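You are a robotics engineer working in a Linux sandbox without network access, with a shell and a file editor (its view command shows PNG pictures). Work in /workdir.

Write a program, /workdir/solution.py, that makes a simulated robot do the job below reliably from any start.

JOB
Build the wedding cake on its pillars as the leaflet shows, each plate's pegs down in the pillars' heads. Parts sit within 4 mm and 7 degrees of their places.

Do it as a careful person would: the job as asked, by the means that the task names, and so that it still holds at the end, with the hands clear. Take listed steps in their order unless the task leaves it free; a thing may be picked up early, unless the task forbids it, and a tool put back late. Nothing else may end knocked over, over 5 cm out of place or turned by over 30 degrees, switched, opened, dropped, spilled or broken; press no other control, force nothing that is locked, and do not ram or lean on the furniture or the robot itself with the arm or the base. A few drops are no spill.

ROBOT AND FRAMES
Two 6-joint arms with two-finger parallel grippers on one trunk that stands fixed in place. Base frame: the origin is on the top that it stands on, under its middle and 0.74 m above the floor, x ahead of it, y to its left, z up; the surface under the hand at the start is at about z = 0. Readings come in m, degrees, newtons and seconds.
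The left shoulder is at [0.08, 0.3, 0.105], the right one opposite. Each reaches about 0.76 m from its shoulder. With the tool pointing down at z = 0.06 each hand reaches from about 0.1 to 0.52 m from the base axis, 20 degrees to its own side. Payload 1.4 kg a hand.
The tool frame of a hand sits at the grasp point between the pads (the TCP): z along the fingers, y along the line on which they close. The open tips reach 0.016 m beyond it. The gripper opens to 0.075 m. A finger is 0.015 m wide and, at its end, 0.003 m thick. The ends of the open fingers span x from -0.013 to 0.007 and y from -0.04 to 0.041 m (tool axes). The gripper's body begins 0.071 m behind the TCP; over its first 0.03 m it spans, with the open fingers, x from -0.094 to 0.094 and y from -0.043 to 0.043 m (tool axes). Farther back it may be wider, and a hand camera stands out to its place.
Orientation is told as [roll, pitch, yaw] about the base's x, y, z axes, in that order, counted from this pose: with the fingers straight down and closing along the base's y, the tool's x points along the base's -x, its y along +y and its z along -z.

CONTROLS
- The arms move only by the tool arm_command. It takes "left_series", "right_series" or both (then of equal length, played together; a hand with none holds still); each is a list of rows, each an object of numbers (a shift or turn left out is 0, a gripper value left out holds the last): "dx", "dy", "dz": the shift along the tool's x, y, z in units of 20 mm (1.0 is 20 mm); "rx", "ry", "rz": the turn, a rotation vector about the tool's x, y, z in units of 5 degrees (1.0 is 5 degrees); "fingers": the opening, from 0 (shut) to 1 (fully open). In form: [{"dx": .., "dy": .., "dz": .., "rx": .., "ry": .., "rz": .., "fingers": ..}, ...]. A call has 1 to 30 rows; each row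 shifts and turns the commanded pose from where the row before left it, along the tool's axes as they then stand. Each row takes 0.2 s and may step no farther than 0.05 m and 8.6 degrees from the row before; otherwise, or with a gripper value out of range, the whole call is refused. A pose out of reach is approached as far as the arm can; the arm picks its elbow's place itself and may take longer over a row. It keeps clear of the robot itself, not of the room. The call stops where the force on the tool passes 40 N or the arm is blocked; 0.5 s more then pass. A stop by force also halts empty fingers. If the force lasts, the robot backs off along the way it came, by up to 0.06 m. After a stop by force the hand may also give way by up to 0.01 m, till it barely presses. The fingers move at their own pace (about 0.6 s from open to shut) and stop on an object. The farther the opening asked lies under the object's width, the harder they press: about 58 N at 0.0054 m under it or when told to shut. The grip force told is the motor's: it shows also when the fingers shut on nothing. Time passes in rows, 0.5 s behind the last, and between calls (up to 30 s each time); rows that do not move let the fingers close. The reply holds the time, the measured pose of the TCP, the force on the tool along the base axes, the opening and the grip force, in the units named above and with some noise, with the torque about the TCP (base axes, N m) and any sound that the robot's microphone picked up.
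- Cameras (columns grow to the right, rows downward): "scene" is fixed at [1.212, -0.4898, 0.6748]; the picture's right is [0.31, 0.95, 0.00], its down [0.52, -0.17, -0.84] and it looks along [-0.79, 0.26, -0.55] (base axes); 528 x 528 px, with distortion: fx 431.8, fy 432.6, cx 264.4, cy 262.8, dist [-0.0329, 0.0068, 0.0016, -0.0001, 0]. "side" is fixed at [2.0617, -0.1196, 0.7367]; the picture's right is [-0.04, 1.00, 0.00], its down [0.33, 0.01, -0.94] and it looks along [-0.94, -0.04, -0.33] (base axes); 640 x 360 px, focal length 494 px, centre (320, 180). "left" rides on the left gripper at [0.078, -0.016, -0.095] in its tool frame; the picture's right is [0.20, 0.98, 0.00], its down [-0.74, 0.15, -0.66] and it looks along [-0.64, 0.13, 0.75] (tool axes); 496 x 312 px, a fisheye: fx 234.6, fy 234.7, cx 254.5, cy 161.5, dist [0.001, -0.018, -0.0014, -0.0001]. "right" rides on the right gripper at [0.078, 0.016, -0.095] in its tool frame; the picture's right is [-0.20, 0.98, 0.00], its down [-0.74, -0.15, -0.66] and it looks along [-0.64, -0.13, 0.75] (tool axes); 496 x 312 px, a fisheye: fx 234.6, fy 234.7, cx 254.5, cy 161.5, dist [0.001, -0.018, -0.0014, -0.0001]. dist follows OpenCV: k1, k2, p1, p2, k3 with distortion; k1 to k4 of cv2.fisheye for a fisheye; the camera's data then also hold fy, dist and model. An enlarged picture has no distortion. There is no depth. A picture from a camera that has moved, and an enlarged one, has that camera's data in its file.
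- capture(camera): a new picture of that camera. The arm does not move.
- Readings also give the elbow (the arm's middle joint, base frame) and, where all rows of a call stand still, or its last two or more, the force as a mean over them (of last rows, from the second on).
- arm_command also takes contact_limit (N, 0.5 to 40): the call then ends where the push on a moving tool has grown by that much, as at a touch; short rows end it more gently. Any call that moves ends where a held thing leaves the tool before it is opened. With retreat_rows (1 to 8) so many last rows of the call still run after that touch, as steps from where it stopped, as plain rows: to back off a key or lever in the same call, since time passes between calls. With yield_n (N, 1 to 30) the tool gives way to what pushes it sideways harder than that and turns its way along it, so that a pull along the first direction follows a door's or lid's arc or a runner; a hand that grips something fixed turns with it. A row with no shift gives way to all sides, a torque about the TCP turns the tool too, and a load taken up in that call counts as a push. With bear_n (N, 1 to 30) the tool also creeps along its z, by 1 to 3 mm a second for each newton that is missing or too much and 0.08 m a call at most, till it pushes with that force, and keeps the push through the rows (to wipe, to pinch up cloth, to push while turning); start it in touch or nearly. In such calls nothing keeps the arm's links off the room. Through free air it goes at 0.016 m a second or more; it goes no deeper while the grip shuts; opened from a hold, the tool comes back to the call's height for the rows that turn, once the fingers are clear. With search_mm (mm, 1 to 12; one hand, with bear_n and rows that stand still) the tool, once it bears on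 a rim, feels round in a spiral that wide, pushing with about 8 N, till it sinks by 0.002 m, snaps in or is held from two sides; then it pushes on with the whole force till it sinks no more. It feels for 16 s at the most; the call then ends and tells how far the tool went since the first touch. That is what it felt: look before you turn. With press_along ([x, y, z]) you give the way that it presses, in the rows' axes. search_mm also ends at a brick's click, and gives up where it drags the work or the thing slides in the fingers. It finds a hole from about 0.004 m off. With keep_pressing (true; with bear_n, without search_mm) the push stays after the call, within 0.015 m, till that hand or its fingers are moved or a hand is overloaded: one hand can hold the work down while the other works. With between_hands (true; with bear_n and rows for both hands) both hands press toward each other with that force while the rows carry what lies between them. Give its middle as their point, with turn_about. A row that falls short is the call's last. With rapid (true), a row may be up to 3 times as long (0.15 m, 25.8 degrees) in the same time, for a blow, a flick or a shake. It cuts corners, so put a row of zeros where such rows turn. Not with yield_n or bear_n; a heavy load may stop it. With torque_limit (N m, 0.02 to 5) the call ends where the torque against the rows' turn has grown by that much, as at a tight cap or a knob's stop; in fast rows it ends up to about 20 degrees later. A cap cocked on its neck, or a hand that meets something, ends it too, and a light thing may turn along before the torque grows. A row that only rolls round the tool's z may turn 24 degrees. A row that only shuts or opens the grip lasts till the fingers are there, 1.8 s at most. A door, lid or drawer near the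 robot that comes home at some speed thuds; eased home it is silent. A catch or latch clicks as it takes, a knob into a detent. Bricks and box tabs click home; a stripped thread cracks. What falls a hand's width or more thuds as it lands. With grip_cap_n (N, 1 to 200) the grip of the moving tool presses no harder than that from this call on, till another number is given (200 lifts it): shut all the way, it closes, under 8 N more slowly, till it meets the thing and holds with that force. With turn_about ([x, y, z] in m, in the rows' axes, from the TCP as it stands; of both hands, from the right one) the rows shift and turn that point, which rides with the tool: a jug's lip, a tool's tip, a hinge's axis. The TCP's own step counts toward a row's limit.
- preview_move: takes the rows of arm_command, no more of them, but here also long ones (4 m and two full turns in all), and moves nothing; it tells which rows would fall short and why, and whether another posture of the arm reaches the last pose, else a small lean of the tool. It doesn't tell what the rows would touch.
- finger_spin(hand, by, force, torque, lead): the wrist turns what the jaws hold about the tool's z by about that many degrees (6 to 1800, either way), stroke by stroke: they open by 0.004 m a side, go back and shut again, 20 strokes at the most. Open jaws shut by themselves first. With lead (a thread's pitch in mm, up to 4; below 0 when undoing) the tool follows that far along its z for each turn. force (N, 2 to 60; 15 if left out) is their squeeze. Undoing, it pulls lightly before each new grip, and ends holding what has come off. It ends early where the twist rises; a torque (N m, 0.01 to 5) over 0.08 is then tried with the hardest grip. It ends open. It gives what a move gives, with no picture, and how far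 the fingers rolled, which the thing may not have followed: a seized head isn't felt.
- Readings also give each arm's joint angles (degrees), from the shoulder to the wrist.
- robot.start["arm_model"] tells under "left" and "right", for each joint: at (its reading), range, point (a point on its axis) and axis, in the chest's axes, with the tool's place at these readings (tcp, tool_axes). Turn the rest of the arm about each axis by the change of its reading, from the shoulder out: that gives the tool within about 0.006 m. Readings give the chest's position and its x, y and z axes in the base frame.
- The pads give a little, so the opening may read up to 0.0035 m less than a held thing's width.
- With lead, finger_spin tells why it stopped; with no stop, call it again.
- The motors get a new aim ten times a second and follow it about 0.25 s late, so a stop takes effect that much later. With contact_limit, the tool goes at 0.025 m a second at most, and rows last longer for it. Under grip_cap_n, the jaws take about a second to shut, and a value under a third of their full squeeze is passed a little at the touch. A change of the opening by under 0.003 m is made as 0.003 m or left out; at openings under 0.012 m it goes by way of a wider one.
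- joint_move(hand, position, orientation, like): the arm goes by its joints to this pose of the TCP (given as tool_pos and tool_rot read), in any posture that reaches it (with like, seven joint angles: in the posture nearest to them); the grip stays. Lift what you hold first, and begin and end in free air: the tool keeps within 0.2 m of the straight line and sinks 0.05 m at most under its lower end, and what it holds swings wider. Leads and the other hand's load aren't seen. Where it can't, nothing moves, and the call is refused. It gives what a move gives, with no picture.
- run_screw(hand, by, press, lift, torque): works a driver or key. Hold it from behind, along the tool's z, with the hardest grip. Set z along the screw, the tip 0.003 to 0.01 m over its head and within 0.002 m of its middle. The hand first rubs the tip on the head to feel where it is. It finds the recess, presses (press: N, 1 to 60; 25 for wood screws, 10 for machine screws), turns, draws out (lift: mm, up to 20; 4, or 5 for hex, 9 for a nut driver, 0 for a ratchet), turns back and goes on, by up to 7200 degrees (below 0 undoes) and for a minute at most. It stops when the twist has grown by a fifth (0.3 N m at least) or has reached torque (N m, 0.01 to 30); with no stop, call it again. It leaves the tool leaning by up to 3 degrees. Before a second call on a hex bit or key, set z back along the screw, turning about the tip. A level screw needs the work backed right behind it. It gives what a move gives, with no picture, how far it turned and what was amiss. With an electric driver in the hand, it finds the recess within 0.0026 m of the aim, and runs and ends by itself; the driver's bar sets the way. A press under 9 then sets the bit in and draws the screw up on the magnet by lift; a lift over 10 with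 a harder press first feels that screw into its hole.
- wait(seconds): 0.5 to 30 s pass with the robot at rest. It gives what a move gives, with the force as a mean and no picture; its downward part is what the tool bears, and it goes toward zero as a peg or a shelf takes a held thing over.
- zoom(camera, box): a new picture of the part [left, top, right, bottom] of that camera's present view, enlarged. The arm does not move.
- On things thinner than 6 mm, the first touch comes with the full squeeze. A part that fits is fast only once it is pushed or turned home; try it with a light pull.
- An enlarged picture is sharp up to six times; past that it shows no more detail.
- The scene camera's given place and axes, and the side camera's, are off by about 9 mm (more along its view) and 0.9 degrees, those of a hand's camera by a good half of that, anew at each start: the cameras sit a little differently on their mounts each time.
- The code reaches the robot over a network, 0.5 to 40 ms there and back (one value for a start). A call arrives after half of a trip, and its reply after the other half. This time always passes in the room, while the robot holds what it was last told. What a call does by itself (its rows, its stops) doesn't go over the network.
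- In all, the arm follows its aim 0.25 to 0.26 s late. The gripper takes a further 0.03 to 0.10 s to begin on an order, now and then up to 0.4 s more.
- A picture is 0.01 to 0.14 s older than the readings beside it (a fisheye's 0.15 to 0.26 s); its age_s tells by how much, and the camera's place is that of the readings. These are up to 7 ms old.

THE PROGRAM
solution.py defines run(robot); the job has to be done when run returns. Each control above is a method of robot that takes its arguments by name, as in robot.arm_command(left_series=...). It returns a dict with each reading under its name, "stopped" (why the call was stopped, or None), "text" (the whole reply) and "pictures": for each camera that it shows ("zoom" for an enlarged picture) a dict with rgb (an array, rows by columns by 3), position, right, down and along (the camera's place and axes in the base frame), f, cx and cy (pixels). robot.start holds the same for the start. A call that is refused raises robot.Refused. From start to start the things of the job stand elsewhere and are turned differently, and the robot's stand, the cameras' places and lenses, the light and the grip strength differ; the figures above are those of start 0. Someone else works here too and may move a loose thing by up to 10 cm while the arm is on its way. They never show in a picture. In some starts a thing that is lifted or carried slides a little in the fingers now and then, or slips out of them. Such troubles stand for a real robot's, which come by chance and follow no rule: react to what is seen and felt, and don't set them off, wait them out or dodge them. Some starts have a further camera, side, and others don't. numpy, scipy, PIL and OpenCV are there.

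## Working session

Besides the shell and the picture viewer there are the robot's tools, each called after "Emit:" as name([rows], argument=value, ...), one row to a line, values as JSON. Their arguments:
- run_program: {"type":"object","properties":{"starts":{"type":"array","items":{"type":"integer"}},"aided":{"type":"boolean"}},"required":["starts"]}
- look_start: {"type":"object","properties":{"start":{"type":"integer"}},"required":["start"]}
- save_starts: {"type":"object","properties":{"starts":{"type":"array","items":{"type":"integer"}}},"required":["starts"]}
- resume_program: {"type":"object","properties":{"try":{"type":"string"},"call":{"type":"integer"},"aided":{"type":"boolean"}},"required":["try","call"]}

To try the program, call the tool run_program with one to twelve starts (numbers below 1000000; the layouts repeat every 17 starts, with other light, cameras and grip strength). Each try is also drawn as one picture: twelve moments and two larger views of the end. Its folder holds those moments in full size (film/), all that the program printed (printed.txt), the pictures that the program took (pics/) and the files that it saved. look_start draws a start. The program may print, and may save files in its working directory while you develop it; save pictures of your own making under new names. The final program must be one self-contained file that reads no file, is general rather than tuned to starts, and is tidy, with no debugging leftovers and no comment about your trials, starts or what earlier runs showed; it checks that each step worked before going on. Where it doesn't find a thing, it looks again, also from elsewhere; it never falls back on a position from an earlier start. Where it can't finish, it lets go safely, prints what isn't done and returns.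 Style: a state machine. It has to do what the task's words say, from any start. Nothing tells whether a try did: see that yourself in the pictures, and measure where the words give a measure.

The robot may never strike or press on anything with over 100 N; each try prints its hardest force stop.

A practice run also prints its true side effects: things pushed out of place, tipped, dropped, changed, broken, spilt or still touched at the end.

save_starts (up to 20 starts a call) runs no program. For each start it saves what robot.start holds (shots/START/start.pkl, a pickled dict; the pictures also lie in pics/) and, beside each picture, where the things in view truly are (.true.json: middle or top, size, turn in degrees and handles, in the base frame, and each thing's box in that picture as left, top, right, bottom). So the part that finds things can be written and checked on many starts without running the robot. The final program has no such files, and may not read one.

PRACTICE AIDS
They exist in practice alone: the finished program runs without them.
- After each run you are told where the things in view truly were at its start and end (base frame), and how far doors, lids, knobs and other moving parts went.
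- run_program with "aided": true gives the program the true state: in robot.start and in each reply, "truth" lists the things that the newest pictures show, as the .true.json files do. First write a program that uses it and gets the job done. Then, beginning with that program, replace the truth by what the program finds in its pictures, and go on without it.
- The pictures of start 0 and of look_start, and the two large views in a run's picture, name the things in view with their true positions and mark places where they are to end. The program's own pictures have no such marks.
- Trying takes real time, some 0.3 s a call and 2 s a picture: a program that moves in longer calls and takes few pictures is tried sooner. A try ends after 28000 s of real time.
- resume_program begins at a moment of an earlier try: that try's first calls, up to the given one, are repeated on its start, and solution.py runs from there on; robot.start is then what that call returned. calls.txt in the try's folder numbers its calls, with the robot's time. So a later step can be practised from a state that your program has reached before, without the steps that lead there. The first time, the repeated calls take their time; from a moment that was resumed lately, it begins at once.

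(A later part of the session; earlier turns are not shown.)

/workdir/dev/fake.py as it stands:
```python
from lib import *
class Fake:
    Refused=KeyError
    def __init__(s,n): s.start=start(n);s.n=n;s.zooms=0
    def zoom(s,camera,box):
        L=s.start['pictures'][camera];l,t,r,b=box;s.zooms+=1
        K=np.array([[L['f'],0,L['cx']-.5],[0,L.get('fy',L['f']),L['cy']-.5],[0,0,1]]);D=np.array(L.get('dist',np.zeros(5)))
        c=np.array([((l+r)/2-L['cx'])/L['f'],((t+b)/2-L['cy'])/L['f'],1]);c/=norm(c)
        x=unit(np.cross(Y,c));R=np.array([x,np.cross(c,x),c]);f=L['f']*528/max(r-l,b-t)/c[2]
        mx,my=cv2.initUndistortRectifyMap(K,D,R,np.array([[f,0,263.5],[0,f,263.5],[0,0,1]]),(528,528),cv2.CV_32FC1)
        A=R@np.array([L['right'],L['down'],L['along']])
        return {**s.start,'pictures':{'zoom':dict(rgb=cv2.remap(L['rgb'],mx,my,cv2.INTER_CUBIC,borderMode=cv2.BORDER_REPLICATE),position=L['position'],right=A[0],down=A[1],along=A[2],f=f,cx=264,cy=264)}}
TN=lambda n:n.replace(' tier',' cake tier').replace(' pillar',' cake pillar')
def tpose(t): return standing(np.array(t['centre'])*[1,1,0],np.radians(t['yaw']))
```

```bash
cd /workdir; wc -l src/*.py; ls dev; cat dev/mk.sh; cat dev/inject.py | head -120
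```

```text
   131 src/a_geom.py
   168 src/b_kin.py
   106 src/c_shapes.py
   216 src/c_things.py
   150 src/d_vision.py
   216 src/e_arm.py
    45 src/f_eyes.py
   278 src/g_world.py
   131 src/h_pilot.py
   249 src/i_plans.py
   506 src/j_job.py
  2196 total
base0.py
devhooks.py
dl.py
e1.py
e10.py
e2.py
e3.py
e4.py
e5.py
e6.py
e7.py
e8.py
e9.py
fake.py
fit0.py
fitparts.py
g1.py
g2.py
g3.py
g4.py
hunt.py
inject.py
k1.py
k2.py
k3.py
lib.py
mk.sh
shapefit.py
t1.py
t10.py
t11.py
t12.py
t13.py
t14.py
t15.py
t16.py
t17.py
t18.py
t19.py
t2.py
t20.py
t21.py
t22.py
t23.py
t24.py
t25.py
t26.py
t27.py
t28.py
t29.py
t3.py
t30.py
t31.py
t32.py
t33.py
t34.py
t35.py
t36.py
t37.py
t4.py
t5.py
t6.py
trace.py
x0.py
#!/bin/bash
cd /workdir; cat src/[a-z]_*.py dev/devhooks.py $(for f in "$@"; do echo dev/$f.py; done) > solution.py; python3 -m py_compile solution.py

_B=np.array([[0.376, -0.157, 0.599, -0.284], [0.359, -0.142, 0.613, -0.281], [0.383, -0.16, 0.63, -0.297], [0.351, -0.162, 0.604, -0.277], [0.404, -0.15, 0.646, -0.333], [0.368, -0.205, 0.655, -0.324], [0.38, -0.164, 0.647, -0.323], [0.355, -0.19, 0.624, -0.309], [0.378, -0.184, 0.66, -0.328], [0.412, -0.123, 0.602, -0.278], [0.379, -0.162, 0.635, -0.338], [0.406, -0.145, 0.609, -0.298], [0.343, -0.127, 0.583, -0.271], [0.382, -0.122, 0.58, -0.257], [0.374, -0.116, 0.616, -0.281], [0.367, -0.199, 0.622, -0.325], [0.395, -0.109, 0.605, -0.301]])
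_SC={2:{0:('drop',.5),9:('drop',.5)},4:{2:('drop',.5),8:('miss',)},8:{8:('lift',.10),9:('stow',)},9:{0:('drop',1),9:('drop',1)},10:{0:('drop',0),5:('drop',0),8:('miss',)},11:{0:('down',),2:('drop',1),5:('stow',),9:('down',)},13:{4:('lift',.06),8:('drop',0)}}
_MY=[None]
def _sc(J):
    if _MY[0] is None:
        T={t['name']:t['centre'] for t in J.eyes.link.robot.start['truth']};L=norm(_B-(T['bottom cake tier'][:2]+T['middle cake tier'][:2])).argmin();_MY[0]=dict(_SC.get(L,{}));log('SCENARIO',L,_MY[0])
    return _MY[0].get(len(J.done),('',))
_go=Pilot.go
def _g(p,pose,opening=None):
    J=_J[0];s=_sc(J)
    if _ST[0]=='seat' and s[0]=='drop':
        del _MY[0][len(J.done)];arm=p.arm
        stops=np.array([arm.joints]+p.route(arm.kinematics.inverse(arm.reading_for(pose)),arm.opening));L=np.r_[0,np.cumsum(norm(np.diff(stops,axis=0)))];at=s[1]*L[-1]
        if s[1]: arm.swing([q for q,l in zip(stops[1:],L[1:]) if l<at]+[np.array([np.interp(at,L,c) for c in stops.T])],20*MM)
        log('   INJECT drop at',fmt(J.thing.pose));arm.open();arm.rest(8);arm.rest(6,opening=0);raise Trouble('injected drop')
    if (_ST[0]=='seat' and s[0]=='down') or (_ST[0]=='hand_over' and s[0]=='downg'):
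        del _MY[0][len(J.done)];J.fumbles=5;raise Trouble('injected set down')
    if _ST[0]=='seat' and s[0]=='stow':
        del _MY[0][len(J.done)];J.fumbles=3;raise Trouble('injected stow')
    _go(p,pose,opening)
Pilot.go=_g
_lower=Arm.lower
def _l(arm,poses):
    J=_J[0]
    if _sc(J)[0]=='miss':
        del _MY[0][len(J.done)];c=frame(origin(J.thing.pose));P=c@turn(Z,(.14 if J.thing.kind is MIDDLE else .24))@inv(c)@poses[0];log('   INJECT miss');arm.approach([raised(P,5*MM),raised(P,1*MM)]);return
    _lower(arm,poses)
Arm.lower=_l

_play2=Arm.play
def _p2(arm,commands,opening=None,**o):
    J=_J[0]
    if _ST[0]=='pinch' and len(commands)==24 and J.thing.carrier is arm and _sc(J)[0]=='lift':
        h=_MY[0].pop(len(J.done))[1];_play2(arm,[c for c in commands if c[2,3]-commands[0][2,3]<h])
        log('   INJECT lift drop');arm.rest(6,opening=.012);arm.rest(6,opening=0);arm.wide=.018;raise Trouble('injected drop')
    _play2(arm,commands,opening,**o)
Arm.play=_p2
```

```bash
cd /workdir; cat src/j_job.py
```

```text
# ---------------------------------------------------------------- the job

State = enum.Enum("State", "BEGIN SURVEY CALIBRATE CHOOSE PICK CLEAR_WAY NUDGE PINCH HAND_OVER SEAT CHECK FACE_FRONT "
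                           "INSPECT RECOVER SEEK RETAKE STOW SET_DOWN GIVE_UP END")

SETBACKS = Trouble, ValueError, cv2.error       # the last two: a picture or a pose that the sums cannot use


class Job:
    """The state machine. Each state is the method of its name, which returns the next state."""

    PATIENCE = 10       # troubles in one step before the job is given up
    FUMBLES = 4         # troubles with one grip before the thing is put down and taken anew

    def __init__(self, robot):
        link = Link(robot)
        self.arms = [Arm(link, "right"), Arm(link, "left")]
        self.eyes = Eyes(link, self.arms)
        self.world = World(self.eyes)
        self.pilots = [Pilot(self.world, *self.arms), Pilot(self.world, *self.arms[::-1])]
        self.giver, self.taker = self.pilots
        bottom, middle, top = self.world.tiers
        self.steps = [Step(POSY, bottom, BOTTOM.sockets[3]),
                      *[Step(TALL, bottom, socket) for socket in BOTTOM.sockets[:3]],
                      Step(MIDDLE, bottom, (BOTTOM.height + TALL.height - MIDDLE.depth) * Z),
                      *[Step(SHORT, middle, socket) for socket in MIDDLE.sockets],
                      Step(TOP, middle, (MIDDLE.height + SHORT.height - TOP.depth) * Z),
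                      Step(HEART, top, TOP.sockets[0])]
        self.done = []                      # the thing that each finished step has set
        self.calibrated = []
        self.pilot = self.thing = self.plan = None      # who works on what, and how
        self.missed = None                  # a thing that a hand's camera did not find in its place
        self.troubles = self.fumbles = self.nudges = 0

    @property
    def step(self):
        """The first step that is not done, or else the last."""
        return self.steps[min(len(self.done), len(self.steps) - 1)]

    def run(self):
        state = State.BEGIN
        while state is not State.END:
            for pilot in self.pilots:
                pilot.whim = 0.3 * max(self.troubles - 1, 0)
            try:
                state = getattr(self, state.name.lower())()
            except SETBACKS as trouble:
                print(f"Trouble in {state.name}: {trouble}.")
                self.troubles += 1
                self.fumbles += 1
                state = State.RECOVER if self.troubles <= self.PATIENCE else State.GIVE_UP

    # ---- finding everything

    def begin(self):
        """Lifts both hands out of the view and levels the scene camera on the tiers."""
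        for pilot in self.pilots:
            if origin(pilot.arm.pose)[2] < 0.16:
                pilot.arm.shift(raised(pilot.arm.pose, 60 * MM) @ turn(Y, -10 * DEG), 20 * MM)
            pilot.park()
        sightings = {tier: self.world.find(tier)[1] for tier in self.world.tiers}
        sightings = {tier: found for tier, found in sightings.items() if found.sure(0.6)}
        if sightings:
            poses = self.world.level_scene_camera(list(sightings.values()))
            self.locate(self.world.leaflet)
            for tier, pose in zip(sightings, poses):
                self.world.stand(tier, pose)
        return State.SURVEY

    def park(self):
        for pilot in self.pilots:
            pilot.park()

    def viewpoints(self, point):
        """Brings one hand's camera after the other to places from which it sees a point; yields its arm."""
        for pilot in self.pilots:
            self.park()
            for q in [] if pilot.has_tier() else pilot.lookouts(point, 2):
                pilot.travel(q)
                pilot.arm.rest()
                yield pilot.arm
        self.park()

    def searches(self, thing):
        """Ever wider searches for a thing on the table, at last with the hands' cameras."""
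        places = World.AREA if thing.lost_at is None else [thing.lost_at * [1, 1, 0]]
        if thing.local is not None:
            yield self.world.measure(thing, None, 6 * MM, FIRM)
            places = [origin(thing.pose)]
        yield self.world.find(thing)
        for place in places:
            for arm in self.viewpoints(place + thing.kind.middle):
                yield self.world.find(thing, arm, place + thing.kind.middle)

    def locate(self, thing):
        for view, found in self.searches(thing):
            if found.sure(0.52) and found.merit > 0.25:
                self.world.stand(thing, grounded(view, found.pose))
                self.park()
                return
        raise Trouble(f"the {thing.kind.name} is not to be seen")

    def survey(self):
        """Parks the hands and finds anew whatever is not in its place."""
        self.park()
        doubtful = self.world.doubtful()
        for thing in self.world.standing:
            if thing in doubtful or thing is self.missed:
                self.locate(thing)
        self.missed = None
        return State.CALIBRATE if len(self.calibrated) < len(self.pilots) else State.CHOOSE

    def calibrate(self):
        """Looks at the bottom tier and at the fingers from many postures of one arm."""
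        pilot, bottom = self.pilots[len(self.calibrated)], self.world.tiers[0]
        arm, tier_views, finger_views = pilot.arm, 0, 0
        arm.calibration, before = Calibration(arm.kinematics), bottom.pose
        for q in pilot.lookouts(bottom.middle + 25 * MM * Z, 8):
            pilot.travel(q, FULL_OPENING)
            arm.rest()
            view, found = self.world.measure(bottom, arm, (30 if tier_views else 70) * MM, [0.1] * 3 + [0.02] * 3)
            if found.sure(0.6):
                arm.calibration.add(view, found, bottom.pose)
                tier_views += 1
            if finger_views < 3:
                view = self.eyes.look(arm, origin(arm.pose), 55 * MM)
                view.solids = []
                found = fit(view, finger_edges(arm.opening), arm.pose, [0.01] * 3 + [0.004] * 3, (24, 16, 10, 6, 3, 2))
                if found.sure(0.6):
                    arm.calibration.add(view, found)
                    finger_views += 1
        pilot.park()
        self.locate(bottom)
        off, askew = apart(before, bottom.pose)
        if off > 4 * MM or askew > 2 * DEG:
            raise Trouble("the bottom tier was moved during the calibration")
        if tier_views < 6 or not finger_views:
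            raise Trouble(f"the {arm.side} hand's camera showed too little for a calibration")
        self.calibrated.append(pilot)
        return State.SURVEY

    def choose(self):
        """Picks the state that carries the present step on from where it stands."""
        if any(thing.lost for thing in self.world.things):
            return State.SEEK
        if len(self.done) == len(self.steps):
            return State.INSPECT if self.faces_front() else State.FACE_FRONT
        if any(pilot.load() for pilot in self.pilots):
            if self.fumbles >= self.FUMBLES:
                return State.STOW if self.fumbles == self.FUMBLES and self.thing in self.world.parts else State.SET_DOWN
            return State.HAND_OVER if self.giver.has_tier() else State.SEAT
        if isinstance(self.step.kind, Part):
            return State.PICK
        self.thing = next(tier for tier in self.world.tiers if tier.kind is self.step.kind)
        return State.RETAKE if self.thing.carrier or toppled(self.thing.pose) else State.CLEAR_WAY

    def watch(self):
        """Makes sure that nothing was moved while the hand was on its way."""
        for thing in self.world.doubtful():
            view, found = self.world.find(thing)
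            if found.merit > 0.55 and apart(grounded(view, found.pose), thing.pose)[0] > 10 * MM:
                raise Trouble(f"the {thing.kind.name} has been moved")

    def sight(self, thing, arm, span=10 * MM, focus=None):
        """Moves a thing, with all that it stands on, to where the hand's camera sees it."""
        arm.rest()
        root = thing.root
        stands, loose = root.carrier is None and root in self.world.standing, root in self.world.parts
        view, found = self.world.measure(thing, arm, span, FALLEN if loose else UPRIGHT, focus=focus)
        moved = found.pose @ inv(thing.pose) @ root.pose
        if not found.sure() or stands and not toppled(moved) and not -16 * MM < origin(moved)[2] < 10 * MM:
            self.missed = root if stands else None
            raise Trouble(f"the {thing.kind.name} is not where it was")
        if loose:
            self.world.settle(root, moved, view)
        else:
            root.put(moved, root.carrier)
        return view

    def sight_held(self, thing, arm):
        view, found = self.world.measure_held(thing, arm)
        if not arm.holds() or not found.sure():
            raise Trouble(f"the {thing.kind.name} is not to be seen in the fingers")
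        thing.put(found.pose, arm)
        return view

    def check_pegs(self, view, tier):
        """Plans anew where a held tier's pegs prove to be turned otherwise than was thought."""
        pose = self.world.by_pegs(view, tier, tier.pose)
        if apart(pose, tier.pose)[1] > 30 * DEG:
            tier.put(alike(pose, self.world.tiers[0].pose, tier.kind.symmetry), tier.carrier)
            raise Trouble(f"the {tier.kind.name}'s pegs are not where they were thought to be")

    # ---- taking a thing up

    def grasp(self, arm, thing, hold, spin=0.0):
        arm.rest(6, opening=0, grip_cap_n=hold.force)
        if not arm.holds(hold.width):
            if isinstance(thing.kind, Part) and self.troubles > 1 and thing not in self.done:
                thing.lose()
            raise Trouble(f"the fingers did not close on the {thing.kind.name}")
        thing.put(thing.pose @ turn(Z, spin), arm)
        self.fumbles = 0

    def reach_for(self, pick):
        """Brings the open fingers round a small part, guided by the hand's camera."""
        _, self.pilot, self.thing, hold, spin, grip = pick
        arm, part, grip = self.pilot.arm, self.thing, turn(Z, spin) @ grip
        self.pilot.go(raised(part.pose @ grip, 70 * MM), hold.opening)
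        self.watch()
        for height, span in ((70 * MM, 20 * MM), (38 * MM, 8 * MM)):
            arm.approach([raised(part.pose @ grip, height)])
            self.sight(part.carrier or part, arm, span, (part.middle, 75 * MM))
        arm.approach(raised(part.pose @ grip, np.array([30, 12, 0]) * MM))
        return part.pose @ grip

    def pick(self):
        """Draws a small part out of its block, or lifts it from where it fell."""
        free = [part for part in self.world.parts if part.kind is self.step.kind and part not in self.done]
        pick = plan_pick(self.pilots, self.step, free)
        arm, tool = pick.pilot.arm, self.reach_for(pick)
        self.grasp(arm, pick.thing, pick.hold, pick.spin)
        arm.shift(raised(tool, 30 * MM), 6 * MM)
        arm.shift(raised(tool, 70 * MM))
        arm.rest()
        self.sight_held(pick.thing, arm)
        return State.SEAT

    def come_down(self, tier, tool, back, opening):
        """Brings the fingers down to the table before a tier; gives the tool's pose, corrected by sight."""
        arm, offset = self.pilot.arm, frame(-origin(tier.pose)) @ tool
        self.pilot.go(raised(backed(tool, back), 90 * MM), opening)
        self.watch()
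        for height, span in ((90 * MM, 20 * MM), (30 * MM, 10 * MM)):
            arm.approach([raised(backed(tool, back), height)])
            self.sight(tier, arm, span)
            tool = frame(np.maximum(origin(tier.pose), [-np.inf, -np.inf, -4 * MM])) @ offset
        arm.approach(raised(backed(tool, back), np.array([12, 5]) * MM))
        return tool

    def clear_way(self):
        """Finds the flattest pinch on the next tier, after pushing a tier aside where that helps."""
        self.pilot = self.giver
        plans = [plan_pinch(self.pilot, self.thing)]
        if plans[0].cost > 7.5 and self.nudges < 4:
            plans.append(plan_nudge(self.pilot, self.thing))
        self.plan = cheapest(plans, f"the {self.thing.kind.name}'s plate cannot be reached")
        return State.PINCH if isinstance(self.plan, Pinch) else State.NUDGE

    def nudge(self):
        """Pushes a tier along the table by its plate."""
        arm, (_, tier, tool, distance) = self.pilot.arm, self.plan
        self.nudges += 1
        end = backed(self.come_down(tier, tool, 25 * MM, PUSH_OPENING), -distance)
        self.missed = tier
        arm.approach(backed(end, np.array([distance + 15 * MM, distance / 2, 0])))
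        tier.put(frame(distance * heading_of(end)) @ tier.pose)
        arm.shift(backed(end, 25 * MM))
        arm.shift(raised(backed(end, 25 * MM), 90 * MM))
        return State.SURVEY

    def pinch(self):
        """Pinches a tier's plate on the table and lifts it level."""
        arm, tier, plan = self.pilot.arm, self.thing, self.plan
        tool = self.come_down(tier, plan.tool, 22 * MM, pinch_opening(np.arcsin(-plan.tool[2, 2])))
        arm.land(backed(tool, -3 * MM))
        arm.rest(3, opening=0, grip_cap_n=tier.kind.hold.force)
        if not 2.5 * MM < arm.opening < 12 * MM:
            raise Trouble(f"the fingers did not close on the {tier.kind.name}'s plate")
        way = lifting(tool, plan.ahead, plan.rise, np.linspace(0, 1, 25)[1:])
        tier.carrier, tier.local = arm, inv(way[-1]) @ frame(origin(way[-1]) - origin(tool)) @ tier.pose
        self.fumbles = 0
        arm.play([arm.reading_for(pose) for pose in way])
        self.sight_lifted(tier, arm)
        return State.HAND_OVER

    def sight_lifted(self, tier, arm):
        """Finds how a tier has come to lie in the fingers, and from its pegs how it is turned."""
        arm.rest()
        tool, pose = arm.pose, tier.pose @ frame(tier.kind.hold.height * Z)
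        between = frame(-tool[:3, 1] * ((origin(pose) - origin(tool)) @ tool[:3, 1])) @ tier.pose
        view, found = self.world.measure(tier, arm, 15 * MM, LOOSE, between, np.arange(-24, 25, 6) * DEG)
        if not found.sure():
            raise Trouble(f"the {tier.kind.name} is not to be seen in the fingers")
        pose = self.world.by_pegs(view, tier, found.pose)
        tier.put(alike(pose, self.world.tiers[0].pose, tier.kind.symmetry), arm)

    def take_by_rim(self, pilot, tier, grip):
        """Slides the fingers over the rim of a tier's plate that is off the table, and shuts them."""
        arm = pilot.arm
        pilot.go(tier.pose @ grip @ frame(-55 * MM * Z), tier.kind.hold.opening)
        for back, span in ((55 * MM, 25 * MM), (24 * MM, 8 * MM)):
            arm.approach([tier.pose @ grip @ frame(-back * Z)])
            self.check_pegs(self.sight(tier, arm, span), tier)
        arm.approach(tier.pose @ grip @ frame(np.outer([-10 * MM, 0], Z)))
        self.grasp(arm, tier, tier.kind.hold)
        self.pilot = pilot

    def hand_over(self):
        """Passes the tier to the other arm, which can hold it level above the cake."""
        arm, tier = self.giver.arm, self.thing
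        place, grip = plan_handover(self.giver, self.taker, self.step, tier)
        self.giver.go(place @ inv(tier.local))
        arm.rest()
        self.check_pegs(self.sight_held(tier, arm), tier)
        sag = origin(arm.command)[2] - origin(arm.reading)[2]
        self.take_by_rim(self.taker, tier, grip)
        self.taker.arm.line(raised(self.taker.arm.command, sag), 5 * MM)
        arm.relax()
        arm.rest(3, opening=tier.kind.hold.opening + 8 * MM)
        arm.shift(arm.pose @ frame(-Tier.clear_off * Z))
        self.giver.park()
        return State.SEAT

    # ---- setting a thing in its place

    def line_up(self, carrier, seat):
        """Holds the thing just above its seat, by what the hand's camera shows of both."""
        arm, thing = self.pilot.arm, self.thing
        for gap in np.array([25, 5, 5, 5, 5, 5]) * MM:
            arm.approach([carrier.pose @ raised(seat, thing.kind.depth + gap) @ inv(thing.local)])
            self.sight(carrier, arm, gap + 2 * MM)
            self.sight_held(thing, arm)
            off, askew = apart(carrier.pose @ raised(seat, thing.kind.depth + 5 * MM), thing.pose)
            if off < 1.5 * MM and askew < 1.5 * DEG:
                return
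        raise Trouble(f"the {thing.kind.name} cannot be lined up over its seat")

    def insert(self, carrier, seat):
        """Carries the held thing over a seat, lines it up, lets it down and lets go."""
        arm, thing, depth = self.pilot.arm, self.thing, self.thing.kind.depth
        self.pilot.go(carrier.pose @ raised(seat, depth + 40 * MM) @ inv(thing.local))
        self.line_up(carrier, seat)
        tool, tier = carrier.pose @ seat @ inv(thing.local), isinstance(thing.kind, Tier)
        short = 1 * MM if tier else stop_short(inv(thing.local), arm.wide)
        arm.lower(raised(tool, np.linspace(depth, short, 2 + int(depth / (8 * MM)))))
        arm.relax(in_place=tier)
        thing.put(carrier.pose @ seat, carrier)
        arm.open()
        arm.shift(arm.pose @ frame(-thing.kind.clear_off * Z))
        if not tier:
            arm.shift(raised(arm.pose, 30 * MM))

    def seat(self):
        """Sets the held thing in its place on the cake."""
        cost, seat = best_seat(self.pilot, self.step, self.thing, inv(self.thing.local), self.pilot.arm.wide)
        if not np.isfinite(cost):
            self.fumbles = self.fumbles + 1 if self.pilot.has_tier() else self.FUMBLES - 1
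            raise Trouble(f"the {self.thing.kind.name}'s seat cannot be reached with this grip")
        self.insert(self.step.carrier, seat)
        return State.CHECK

    def sits(self, thing, arm):
        """Whether a camera shows the thing in its place on its carrier; gives the pose seen, or None."""
        with thing.detached() as carrier:
            below = self.world.measure(carrier, arm, 10 * MM, UPRIGHT)[1]
        place = below.pose @ thing.local
        view, found = self.world.measure(thing, arm, 4 * MM, SEATED, place)
        middle, wanted = (origin(pose @ frame(thing.kind.middle)) for pose in (found.pose, place))
        aside = norm(np.cross(middle - wanted, unit(middle - origin(view.pose))))
        askew = apart(found.pose, place)[1] if isinstance(thing.kind, Tier) else lean_of(inv(place) @ found.pose)
        if below.sure() and found.sure() and aside < 3 * MM and askew < 5 * DEG:
            return inv(below.pose) @ found.pose

    def confirm(self, thing, arm):
        """Looks at a seated thing, and from elsewhere if need be; one that is not in its place counts as lost."""
        for camera in itertools.chain([arm], self.viewpoints(thing.middle)):
            local = self.sits(thing, camera)
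            if local is not None:
                return local
        thing.lose()
        raise Trouble(f"the {thing.kind.name} does not sit in its place")

    def check(self):
        """Makes sure that the step has worked."""
        thing = self.thing
        self.pilot.arm.rest()
        local = self.confirm(thing, self.pilot.arm)
        if isinstance(thing.kind, Tier):
            thing.local = alike(local, np.eye(4), thing.kind.symmetry)
        self.done.append(thing)
        self.troubles = self.nudges = 0
        return State.SURVEY

    def faces_front(self):
        return abs(wrap(yaw_of(self.done[-1].local), HEART.symmetry)) < 3 * DEG

    def face_front(self):
        """Turns the heart in its socket towards the front, by shutting the fingers on it."""
        pick = plan_turn(self.pilots, self.done[-1])
        arm, heart, top = pick.pilot.arm, pick.thing, pick.thing.carrier
        self.reach_for(pick)
        self.grasp(arm, heart, pick.hold, pick.spin)
        heart.put(heart.pose, top)
        arm.open()
        arm.shift(raised(arm.pose, 60 * MM))
        self.done.pop()
        return State.CHECK

    def inspect(self):
        """Looks the finished cake over once the hands are clear."""
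        heart = self.done.pop()
        self.confirm(heart, None)
        self.done.append(heart)
        self.park()
        print("The cake is built.")
        return State.END

    # ---- troubles

    def clear_hands(self):
        """Notes what has left the fingers and takes the hands into free air."""
        for pilot in self.pilots:
            for thing in [] if pilot.arm.holds() else pilot.load():
                thing.lose()
        for pilot in sorted(self.pilots, key=lambda pilot: len(pilot.load())):
            pilot.withdraw(25 * MM if isinstance(self.step.kind, Tier) else 0)

    def recover(self):
        """Clears the hands and gives up the places of things that may have been disturbed."""
        self.clear_hands()
        loose = [part for part in self.world.parts if part.carrier is None and not part.lost]
        for thing in self.world.group(self.world.tiers[0])[1:] + loose:
            if thing not in self.done:
                thing.lose()
        return State.SURVEY

    def leads(self, part):
        """Places where a fallen part may be: where it was lost, where the scene camera shows its like, and round."""
        around = [part.lost_at * [1, 1, 0] + shift for shift in sorted(lattice(0.2, 0.2, X, Y), key=norm)]
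        around = [place for place in around if self.world.on_table(place[None], 0.1)]
        yield self.world.below(part.lost_at)
        for place in around:
            found = self.world.hunt(part, None, place)[1]
            if found.merit > 0.45:
                yield origin(found.pose)
        yield from around

    def seek(self):
        """Looks for a thing that has left the fingers or is not in its seat."""
        thing, step = next(thing for thing in self.world.things if thing.lost), self.step
        if isinstance(thing.kind, Tier):
            seat = step.carrier.pose @ frame(step.seat)
            found = self.world.measure(thing, None, 25 * MM, LOOSE, seat, np.arange(-60, 60, 6) * DEG)[1]
            if found.sure(0.55) and apart(found.pose, seat)[0] < 35 * MM:
                thing.put(alike(found.pose, seat, thing.kind.likeness), step.carrier)
            else:
                self.locate(thing)
            return State.SURVEY
        for place in self.leads(thing):
            view, found = best_of(self.world.hunt(thing, arm, place) for arm in self.viewpoints(place))
            if found.merit > 0.55:
                self.world.settle(thing, found.pose, view)
                return State.SURVEY
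        print(f"The {thing.kind.name} is not to be found.")
        return State.GIVE_UP

    def retake(self):
        """Lifts a tier that has come to rest askew on its pillars, or has fallen over."""
        tier, lift = self.thing, lift_of(self.thing)
        _, pilot, grip, sloped = plan_retake(self.giver, self.taker, self.step, tier)
        self.take_by_rim(pilot, tier, sloped)
        tier.local = inv(grip)
        pilot.arm.approach(raised(pilot.arm.pose, np.array([0.3, 1]) * lift))
        self.sight_lifted(tier, pilot.arm)
        return State.CHOOSE

    def stow(self):
        """Puts a small part back into a block, from which it can be taken with a better grip."""
        cost, step, seat = plan_stow(self.pilot, self.thing)
        if not np.isfinite(cost):
            return State.SET_DOWN
        self.insert(step.carrier, seat)
        return State.SURVEY

    def set_down(self):
        """Lays what a hand holds on a free part of the table."""
        self.fumbles = 0
        for pilot in self.pilots:
            for thing in pilot.load():
                arm, (touch, leave) = pilot.arm, plan_set_down(pilot, thing)
                pilot.go(raised(touch, 60 * MM))
                arm.approach(raised(touch, np.array([30, 8]) * MM))
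                arm.shift(touch, 3 * MM)
                thing.lose()
                arm.relax()
                arm.open()
                arm.shift(leave, 4 * MM)
                arm.shift(backed(leave, 25 * MM * isinstance(thing.kind, Tier)), 5 * MM)
                arm.shift(raised(arm.pose, 60 * MM))
        return State.SURVEY

    def give_up(self):
        """Lets go safely and tells what is not done."""
        for action in (self.clear_hands, self.set_down, self.park):
            with contextlib.suppress(*SETBACKS):
                action()
        left = [step.kind.name for step in self.steps[len(self.done):]] or ["turning the heart topper to the front"]
        print("Not done: " + ", ".join(left) + ".")
        return State.END


def run(robot):
    Job(robot).run()
```

```bash
cd /workdir; cat src/i_plans.py; cat dev/t15.py
```

```text
# ---------------------------------------------------------------- choosing grips

Step = namedtuple("Step", "kind carrier seat")                  # seat: the place in the carrier's frame
Pick = namedtuple("Pick", "cost pilot thing hold spin grip")    # the grip is that on the thing turned by the spin
Pinch = namedtuple("Pinch", "cost tool ahead rise")
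Nudge = namedtuple("Nudge", "cost thing tool distance")
Retake = namedtuple("Retake", "cost pilot grip sloped")         # sloped: the grip while the fingers are open

PUSH_OPENING = 56 * MM
FINGER_TIP = FINGER[0, 0]
LONGEST_TURN = 28 * DEG     # how far the closing fingers can turn the heart in its socket
SLOPES = {25 * DEG: 0, 30 * DEG: 0.5, 35 * DEG: 4.5}    # a flat and skew pinch gets the most of a plate
SKEWS = {45 * DEG: 0, 25 * DEG: 0.6, 0: 1.2}


def cheapest(options, complaint):
    best = min(options, key=lambda option: option[0], default=(np.inf,))
    if not np.isfinite(best[0]):
        raise Trouble(complaint)
    return best


def drawn_back(tools, by=Tier.clear_off):
    """For each pose a path of two: the pose, and the one with the fingers drawn off a thing."""
    return np.stack([tools, tools @ frame(-by * Z)], 1)


def stop_short(grip, opening):
    """How far above its seat a small part has to be let go, for the fingers to keep off the cake."""
    return max(2 * MM - lowest(grip, finger_points(opening)), 1 * MM)


def best_seat(pilot, step, thing, grip, opening):
    """The cost and the pose, in its carrier's frame, of the seat that a thing is best set into with this grip."""
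    tier = isinstance(step.kind, Tier)
    if not tier and stop_short(grip, opening) > 12 * MM:
        return np.inf, None
    turns = np.arange(0, 360, 120 if tier else 10) * DEG
    places = frame(step.seat) @ turn(Z, turns)
    tools = step.carrier.pose @ places @ grip
    paths = raised(tools[:, None], np.array([0, 0.5, 1]) * (step.kind.depth + 40 * MM))
    paths = np.concatenate([paths, drawn_back(tools, step.kind.clear_off)[:, 1:]], 1)
    if tier:
        costs = pilot.rate(paths, opening, without=[thing]) + 0.5 * (turns > 0)
    else:
        costs = pilot.rate(paths, opening, [step.carrier], [thing])
    if step.kind is HEART:      # unless it faces the front, it has to be turned afterwards
        costs += 2 * np.ceil(np.abs(wrap(turns, HEART.symmetry)).round(3) / LONGEST_TURN)
    return costs.min(), places[costs.argmin()]


def rate_grips(pilot, part, hold, grips):
    """The cost of coming down on a part with each of the grips."""
    tools = part.pose @ grips
    costs = pilot.rate(raised(tools[:, None], np.array([0, 0.035, 0.07])), hold.opening, [part.carrier], [part])
    return np.where(lowest(tools, finger_points(hold.opening)) > 1 * MM, costs, np.inf)


def plan_pick(pilots, step, parts):
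    """Chooses the arm, the part and the grip for a step with a small part. A fallen part goes first; where
    no grip on it suits the seat, it is at last taken with any grip, so as to be laid down another way."""
    picks = []
    for (rank, hold), pilot in itertools.product(enumerate(step.kind.holds), pilots):
        suited = [part for part in parts if rank == 0 or part.carrier is None]
        for heading, tilt in itertools.product(hold.headings, hold.tilts if suited else []):
            grip = hold.grip(heading, tilt)
            cost = best_seat(pilot, step, parts[0], grip, hold.opening)[0] + 0.5 * abs(tilt - 35 * DEG) + 10 * rank
            for part in suited:
                base = cost if part.carrier in pilot.world.blocks else min(cost - 30, 100 + 10 * (abs(tilt) < 65 * DEG))
                if np.isfinite(base):
                    costs = base + rate_grips(pilot, part, hold, turn(Z, hold.spins) @ grip)
                    picks.append(Pick(costs.min(), pilot, part, hold, hold.spins[costs.argmin()], grip))
    return cheapest(picks, f"no grip on the {step.kind.name} can be reached")


def plan_turn(pilots, heart):
    """Chooses the first of the pinches that turn the seated heart to the front, one way round or the other."""
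    hold, askew, plans = HEART.holds[0], wrap(yaw_of(heart.local), HEART.symmetry), []
    grips = np.concatenate([hold.grip(heading, hold.tilts) for heading in hold.headings])

    def pinch(spin):
        rated = [(pilot, rate_grips(pilot, heart, hold, turn(Z, spin) @ grips)) for pilot in pilots]
        return min((Pick(costs.min(), pilot, heart, hold, spin, grips[costs.argmin()]) for pilot, costs in rated),
                   key=lambda pick: pick.cost)

    for angle in (-askew, np.sign(askew) * HEART.symmetry - askew):
        pinches = [pinch(spin) for spin in np.linspace(0, angle, int(abs(angle) / LONGEST_TURN) + 2)[1:]]
        plans.append(pinches[0]._replace(cost=sum(each.cost for each in pinches)))
    return cheapest(plans, "the heart topper cannot be reached to turn it")


def pinch_opening(slope):
    """With the lower fingertip on the table, the upper one just clears the plate."""
    return (MIDDLE.deck + 1.5 * MM) / np.cos(slope) - FINGER[0, 2]


def pinch_grip(tier, slope, side, skew):
    """The tool's pose with one fingertip on the table under a tier's plate and the other at the cake.
    The fingers point past the tier's middle by `skew`, with their straight edges towards it."""
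    turned, opening = pointing(0, np.pi / 2 - slope, side * np.pi / 2), pinch_opening(slope)
    up = np.sign(turned[2, 1])
    upper, lower = apply(turned, np.array([[FINGER_EDGE * (skew > 0), up * opening / 2, FINGER_TIP],
                                           [0, -up * (opening / 2 + FINGER[0, 2]), FINGER_TIP]]))
    return frame((-tier.radius * radial(side * skew) - upper) * [1, 1, 0] - lower * Z) @ turned


def lifting(tool, ahead, rise, shares):
    """Poses on which a pinched tier is lifted while the hand comes level."""
    heading, slope = heading_of(tool), np.arcsin(-tool[2, 2])
    way = [frame(origin(tool) + share * rise * Z + share ** 2 * ahead * heading,
                 rot(np.cross(heading, Z) * slope * share) @ tool[:3, :3]) for share in shares]
    return np.stack(way, -3)


def plan_pinch(pilot, thing):
    """Chooses from where to pinch a tier on the table, and how to lift it."""
    options, plans = [], [Pinch(np.inf, None, 0, 0)]
    for slope, side, skew in itertools.product(SLOPES, (-1, 1), SKEWS):
        tools = standing(origin(thing.pose), np.arange(-120, 121, 4) * DEG) @ pinch_grip(thing.kind, slope, side, skew)
        before = backed(tools, 22 * MM)
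        costs = pilot.rate(np.stack([tools, before, raised(before, 0.04), raised(before, 0.09)], 1),
                           pinch_opening(slope), [thing], room=12 * MM)
        costs += (SLOPES[slope] + SKEWS[skew]) * (1 if thing.kind is MIDDLE else 0.4)
        options += [(costs[i], tools[i]) for i in costs.argsort()[:2] if np.isfinite(costs[i])]
    for cost, tool in sorted(options, key=lambda option: option[0])[:6]:
        ahead, rise = grid((0, 0.04, 0.08, 0.12), (0.13, 0.17, 0.21, 0.25))
        paths = lifting(tool, ahead[:, None], rise[:, None], np.linspace(0.2, 1, 5))
        costs = pilot.rate(paths, 6 * MM, without=[thing], room=12 * MM) + 8 * ahead + 6 * rise
        plans.append(Pinch(cost + costs.min(), tool, ahead[costs.argmin()], rise[costs.argmin()]))
    return min(plans, key=lambda plan: plan.cost)


def plan_nudge(pilot, wanted):
    """Chooses a push with both fingertips on some tier's plate that makes room to pinch the wanted tier."""
    world, plans = pilot.world, [Nudge(np.inf, None, None, 0)]
    loose = [tier for tier in world.tiers[1:] if tier.carrier is None]
    for distance, thing, heading in itertools.product((0.04, 0.07, 0.1, 0.13, 0.16), loose, np.radians(range(-120, 121, 15))):
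        start, rims = thing.pose, thing.kind.body[1].rims()
        others = [World.MAST, pilot.arm.kinematics.turret] + world.solids([thing])
        way = frame(np.linspace(0, 1, 5)[:, None] * distance * radial(heading)) @ start
        room = clearance(apply(way, rims), 0, others)
        if (min(plan.cost for plan in plans) < 5 + 30 * distance or room.min() < min(room[0] - 2 * MM, 15 * MM)
                or not world.on_table(apply(way[-1], 0.75 * rims))):
            continue
        tips = frame([-np.sqrt(thing.kind.plate ** 2 - (PUSH_OPENING / 2) ** 2), 0, 6 * MM])
        tools = standing(origin(start), heading) @ tips @ pointing(0, np.radians([20, 35, 50])) @ frame(-FINGER_TIP * Z)
        before = backed(tools, 25 * MM)
        costs = pilot.rate(np.stack([raised(before, 0.09), before, tools, backed(tools, -distance)], 1), PUSH_OPENING,
                           without=[thing], room=12 * MM)
        if np.isfinite(costs.min()):
            thing.put(way[-1])
            cost = costs.min() + plan_pinch(pilot, wanted).cost + 10 * distance
            thing.put(start)
            plans.append(Nudge(cost, thing, tools[costs.argmin()], distance))
    return min(plans, key=lambda plan: plan.cost)


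def rim_grips(pilot, step, tier):
    """The grips with a tier's plate flat between the fingers, each with its cost at the seat."""
    grips = [tier.kind.hold.grip(heading, np.pi / 2, roll)
             for heading, roll in itertools.product(np.arange(0, 360, 10) * DEG, (-90 * DEG, 90 * DEG))]
    return [(best_seat(pilot, step, tier, grip, tier.kind.hold.opening)[0], grip) for grip in grips]


def between_hands(giver, taker, given, grip, opening):
    """The least room between two hands with these grips, also while either is drawn back."""
    mine, theirs = (pilot.arm.kinematics.hand_spheres for pilot in (giver, taker))
    hand = finger_solids(opening) + [RAIL, Balls(mine[:, :3], mine[:, 3])]
    tools = (inv(drawn_back(given[None]))[0, :, None] @ drawn_back(grip[None])).reshape(-1, 4, 4)
    return min(clearance(apply(tools, theirs[:, :3]), theirs[:, 3], hand).min(),
               clearance(apply(tools, finger_points(opening)), 0, hand).min())


def plan_handover(giver, taker, step, tier):
    """Chooses where the held tier is handed over, and the taker's grip."""
    given, near = inv(tier.local), (origin(tier.pose) + origin(step.carrier.pose)) / 2
    x, y, z, yaw = grid(np.arange(0.4, 0.66, 0.05), np.arange(-0.3, 0.11, 0.05), (0.17, 0.22, 0.27, 0.32),
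                        np.arange(0, 360, 15) * DEG)
    places, opening, plans = standing(np.c_[x, y, z], yaw), tier.kind.hold.opening, []
    room = clearance(apply(places, tier.kind.body[1].rims()), 0, giver.world.solids([tier]))
    costs = giver.rate(drawn_back(places @ given), opening, room=40 * MM)
    costs += 4 * norm(origin(places) - near) + np.where(room > 45 * MM, 0, np.inf)
    kept = costs.argsort()[:300]
    places, costs = places[kept], costs[kept]
    for seating, grip in rim_grips(taker, step, tier):
        gap = between_hands(giver, taker, given, grip, opening)
        if gap > 30 * MM and np.isfinite(seating):
            total = costs + seating + taker.rate(drawn_back(places @ grip), opening, without=[tier], room=40 * MM)
            total += max(70 * MM / gap, 1)
            plans.append((total.min(), places[total.argmin()], grip))
    return cheapest(plans, f"there is no place to hand the {tier.kind.name} over")[1:]


def plan_retake(giver, taker, step, tier):
    """Chooses the arm and the grip for a tier that rests askew on its pillars or has fallen over."""
    slopes, opening, plans = np.radians([0] if tier.carrier else range(-36, 37, 6)), tier.kind.hold.opening, []
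    tips = frame(np.outer(FINGER_TIP - opening / 2 * np.abs(np.sin(slopes)), Z)) @ turn(X, slopes)
    for (seating, grip), pilot in itertools.product(rim_grips(taker, step, tier), (giver, taker)):
        sloped = grip @ tips @ frame(-FINGER_TIP * Z)
        tools = tier.pose @ sloped
        paths = np.concatenate([drawn_back(tools), raised(tools[:, None], np.array([0.5, 1]) * lift_of(tier))], 1)
        costs = pilot.rate(paths, opening, without=[tier], room=12 * MM) + 20 * np.abs(slopes)
        costs += min(seating, 20) if pilot is taker else 8
        plans.append(Retake(costs.min(), pilot, grip, sloped[costs.argmin()]))
    return cheapest(plans, f"the {tier.kind.name} cannot be taken up again")


def lift_of(tier):
    return 40 * MM if tier.carrier else 120 * MM


def plan_stow(pilot, part):
    """Gives the cost, the step and the seat for putting a held part into a free hole of a block."""
    world, plans = pilot.world, [(np.inf, None, None)]
    for step in [Step(part.kind, base, socket) for base, socket in world.free_holes(part) if base in world.blocks]:
        cost, seat = best_seat(pilot, step, part, inv(part.local), pilot.arm.wide)
        plans.append((cost, step, seat))
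    return min(plans, key=lambda plan: plan[0])


def plan_set_down(pilot, thing):
    """Chooses a free place on the table for what the hand holds. Gives the tool's pose at which
    the load touches it, and that from which the fingers leave: a tier is let down flat first."""
    arm, tier = pilot.arm, pilot.has_tier()
    fingers, axis = finger_points(arm.wide), thing.local[:3, 2]
    points = np.r_[pilot.load_points(), fingers[fingers[:, 2] > 0]]
    tilts = [62 * DEG] if tier else [5 * DEG, np.clip(wrap(np.arctan2(axis[2], -axis[0]), np.pi), -40 * DEG, 40 * DEG)]
    x, y, heading, tilt = grid(np.arange(0.2, 0.7, 0.03), np.arange(-0.5, 0.2, 0.03), np.arange(-120, 121, 20) * DEG, tilts)
    tools = frame(np.c_[x, y, 0 * x]) @ pointing(heading, tilt, np.sign(axis[1]) * 90 * DEG * tier)
    room = clearance(apply(tools, points) * [1, 1, 0] + 5 * MM * Z, 0, pilot.obstacles())
    kept = pilot.world.on_table(apply(tools, points), 20 * MM) & (room > 10 * MM)
    tools, room = tools[kept], room[kept]
    touch = raised(tools, -lowest(tools, points))
    leave = raised(tools, 2 * MM - lowest(tools, fingers)) if tier else touch
    costs = pilot.rate(np.stack([touch, raised(touch, 60 * MM), leave, backed(leave, 25 * MM)], 1), arm.wide)
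    costs += 100 * MM / room + 3 * norm(origin(touch) - origin(arm.pose))
    if not tier:
        costs += rate_lying(pilot, thing.kind, touch @ thing.local)
    return cheapest(zip(costs, touch, leave), "there is no free place on the table")[1:]


def rate_lying(pilot, kind, poses):
    """The cost of letting a small part go in these poses: it should lie down where it can be gripped well."""
    head, hold = heading_of(poses), kind.holds[1]
    lying = standing(origin(poses) * [1, 1, 0], np.arctan2(head[:, 0], -head[:, 1])) @ kind.rests[0]
    costs = pilot.rate((lying @ hold.grip(-np.pi / 2, 70 * DEG))[:, None], hold.opening, room=50 * MM)
    return np.minimum(costs, 20) + 10 * poses[:, 2, 2] ** 2
from fake import *
import time
QUICK=os.environ.get('Q')
def setq(L,arm,q):
    T=arm.kinematics.forward(q);L.reply={**L.reply,arm.side+'_tool_pos':origin(T),arm.side+'_tool_rot':Rotation.from_matrix((T@turn(Y,-np.pi))[:3,:3]).as_euler('xyz',degrees=True)};arm.command=arm.reading
def world(n,seed=None):
    J=Job(Fake(n));L=J.eyes.link;arms=J.arms;W=J.world;t=truth(n)
    for th in W.things[:6]: W.stand(th,tpose(t[TN(th.kind.name)][0]))
    if seed is not None:
        rng=np.random.default_rng(seed);th=W.things[1+rng.integers(5)];P=th.pose
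        while 1:
            th.put(frame(rng.uniform(.04,.1)*radial(np.array(rng.uniform(0,7))))@P@turn(Z,rng.uniform(-.3,.3)))
            b=th.solids()[-1];pts=b.rims() if b.round else apply(b.pose,(grid([-1,-.5,0,.5,1],[-1,0,1],[-1,1]).T*b.half))
            if clearance(pts,0,W.solids(W.group(th))+[World.MAST,post(.07,0,1,np.array([.06,-.3,0]))])>.005 and (pts[:,0]+pts[:,1]).max()<.49: break
        print('moved',th.kind.name,diff(th.pose,P))
    for a in arms: setq(L,a,Pilot.PARKED)
    return J
def hd(T): return np.degrees(np.arctan2(T[1,2],T[0,2])).round()
def sim(n,seed=None):
    J=world(n,seed);L=J.eyes.link;arms=J.arms;W=J.world;P=J.pilots;t0=time.time();o=[]
    def go(p,T,w=.03):
        q=p.arm.calibration.joints(T) if T.shape==(4,4) else T;r=p.route(q,w);setq(L,p.arm,q);return len(r)
    for st in J.steps:
      try:
        if isinstance(st.kind,Tier):
          th=J.thing=[x for x in W.tiers if x.kind is st.kind][0];J.nudges=0
          if QUICK=='h': th.carrier,th.local=st.carrier,frame(st.seat)
          else:
            while J.clear_way() is State.NUDGE:
                nd=J.plan;J.nudges+=1;go(P[0],raised(backed(nd.tool,.025),.09),.056);nd.thing.put(frame(nd.distance*heading_of(nd.tool))@nd.thing.pose);setq(L,arms[0],Pilot.PARKED);o.append(f'NUDGE {nd.thing.kind.name[:3]} {nd.cost:.1f} {nd.distance} h{hd(nd.tool)}')
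            pl=J.plan
            _,T,ah,ri=pl;G=inv(th.pose)@T
            q=arms[0].calibration.joints(T);gap=clearance(*arms[0].calibration.spheres(q),P[0].obstacles()+[World.TABLE])
            k=[go(P[0],raised(backed(T,.022),.09))]
            E=lifting(T,ah,ri,[1])[0];setq(L,arms[0],arms[0].calibration.joints(E));th.carrier=arms[0];th.local=inv(st.kind.hold.grip(np.arctan2(G[1,2],G[0,2]),np.pi/2,np.sign(G[2,1])*np.pi/2))
            H,G2=plan_handover(P[0],P[1],st,th);k+=[go(P[0],H@inv(th.local)),go(P[1],H@G2@frame(-.05*Z))];setq(L,arms[1],arms[1].calibration.joints(H@G2));setq(L,arms[0],arms[0].calibration.joints(arms[0].pose@frame(-.05*Z)));hr=hd(arms[0].pose);th.put(H,arms[1]);k+=[go(P[0],Pilot.PARKED)]
            c,S=best_seat(P[1],st,th,G2,.024);k+=[go(P[1],raised(st.carrier.pose@S@G2,.05))];th.carrier,th.local=st.carrier,S;G2=inv(frame(st.seat))@S@G2;th.local=frame(st.seat);setq(L,arms[1],arms[1].calibration.joints(th.pose@G2@frame(-.05*Z)));k+=[go(P[1],Pilot.PARKED)]
            o.append(f'| {st.kind.name[:3]} e{np.degrees(np.arcsin(-T[2,2])):.0f}/{pl.cost:.1f} gap{gap*1e3:.0f} seat {c:.1f} k{np.degrees(yaw_of(S)):.0f}')
        elif QUICK and not(QUICK=='h' and st.kind is HEART): th=[x for x in W.parts if x.kind is st.kind and x not in J.done][0];th.carrier,th.local=st.carrier,frame(st.seat)
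        else:
            pk=plan_pick(P,st,[x for x in W.parts if x.kind is st.kind and x not in J.done]);p=pk.pilot;th=pk.thing;k=[go(p,raised(th.pose@turn(Z,pk.spin)@pk.grip,.07))]
            th.carrier,th.local=p.arm,inv(pk.grip);c,S=best_seat(p,st,th,pk.grip,pk.hold.opening);k+=[go(p,raised(st.carrier.pose@S@pk.grip,.062))];th.carrier,th.local=st.carrier,S;k+=[go(p,Pilot.PARKED)]
            o.append(f'{st.kind.name[0]}{st.kind.holds.index(pk.hold) if pk.hold is st.kind.holds[0] else 1}:{p.arm.side[0]}{180-np.degrees(lean_of(pk.grip)):.0f}/{pk.cost:.0f}'+(f' spin{np.degrees(pk.spin):.0f} yaw{np.degrees(yaw_of(S)):.0f}' if st.kind is HEART else ''))
        J.done.append(th)
        while st.kind is HEART and not J.faces_front():
            pk=plan_turn(P,th);go(pk.pilot,raised(th.pose@turn(Z,pk.spin)@pk.grip,.07));th.local=th.local@turn(Z,pk.spin);go(pk.pilot,Pilot.PARKED);o.append(f'T:{pk.pilot.arm.side[0]}{180-np.degrees(lean_of(pk.grip)):.0f}/{pk.cost:.0f} {np.degrees(pk.spin):.0f}')
      except Trouble as e: o.append(f'FAIL {st.kind.name} {e}');break
    print(n,f'{time.time()-t0:.0f}s',*o,flush=True)
if __name__=='__main__':
    for a in sys.argv[1:]: sim(*map(int,a.split(':')))
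```

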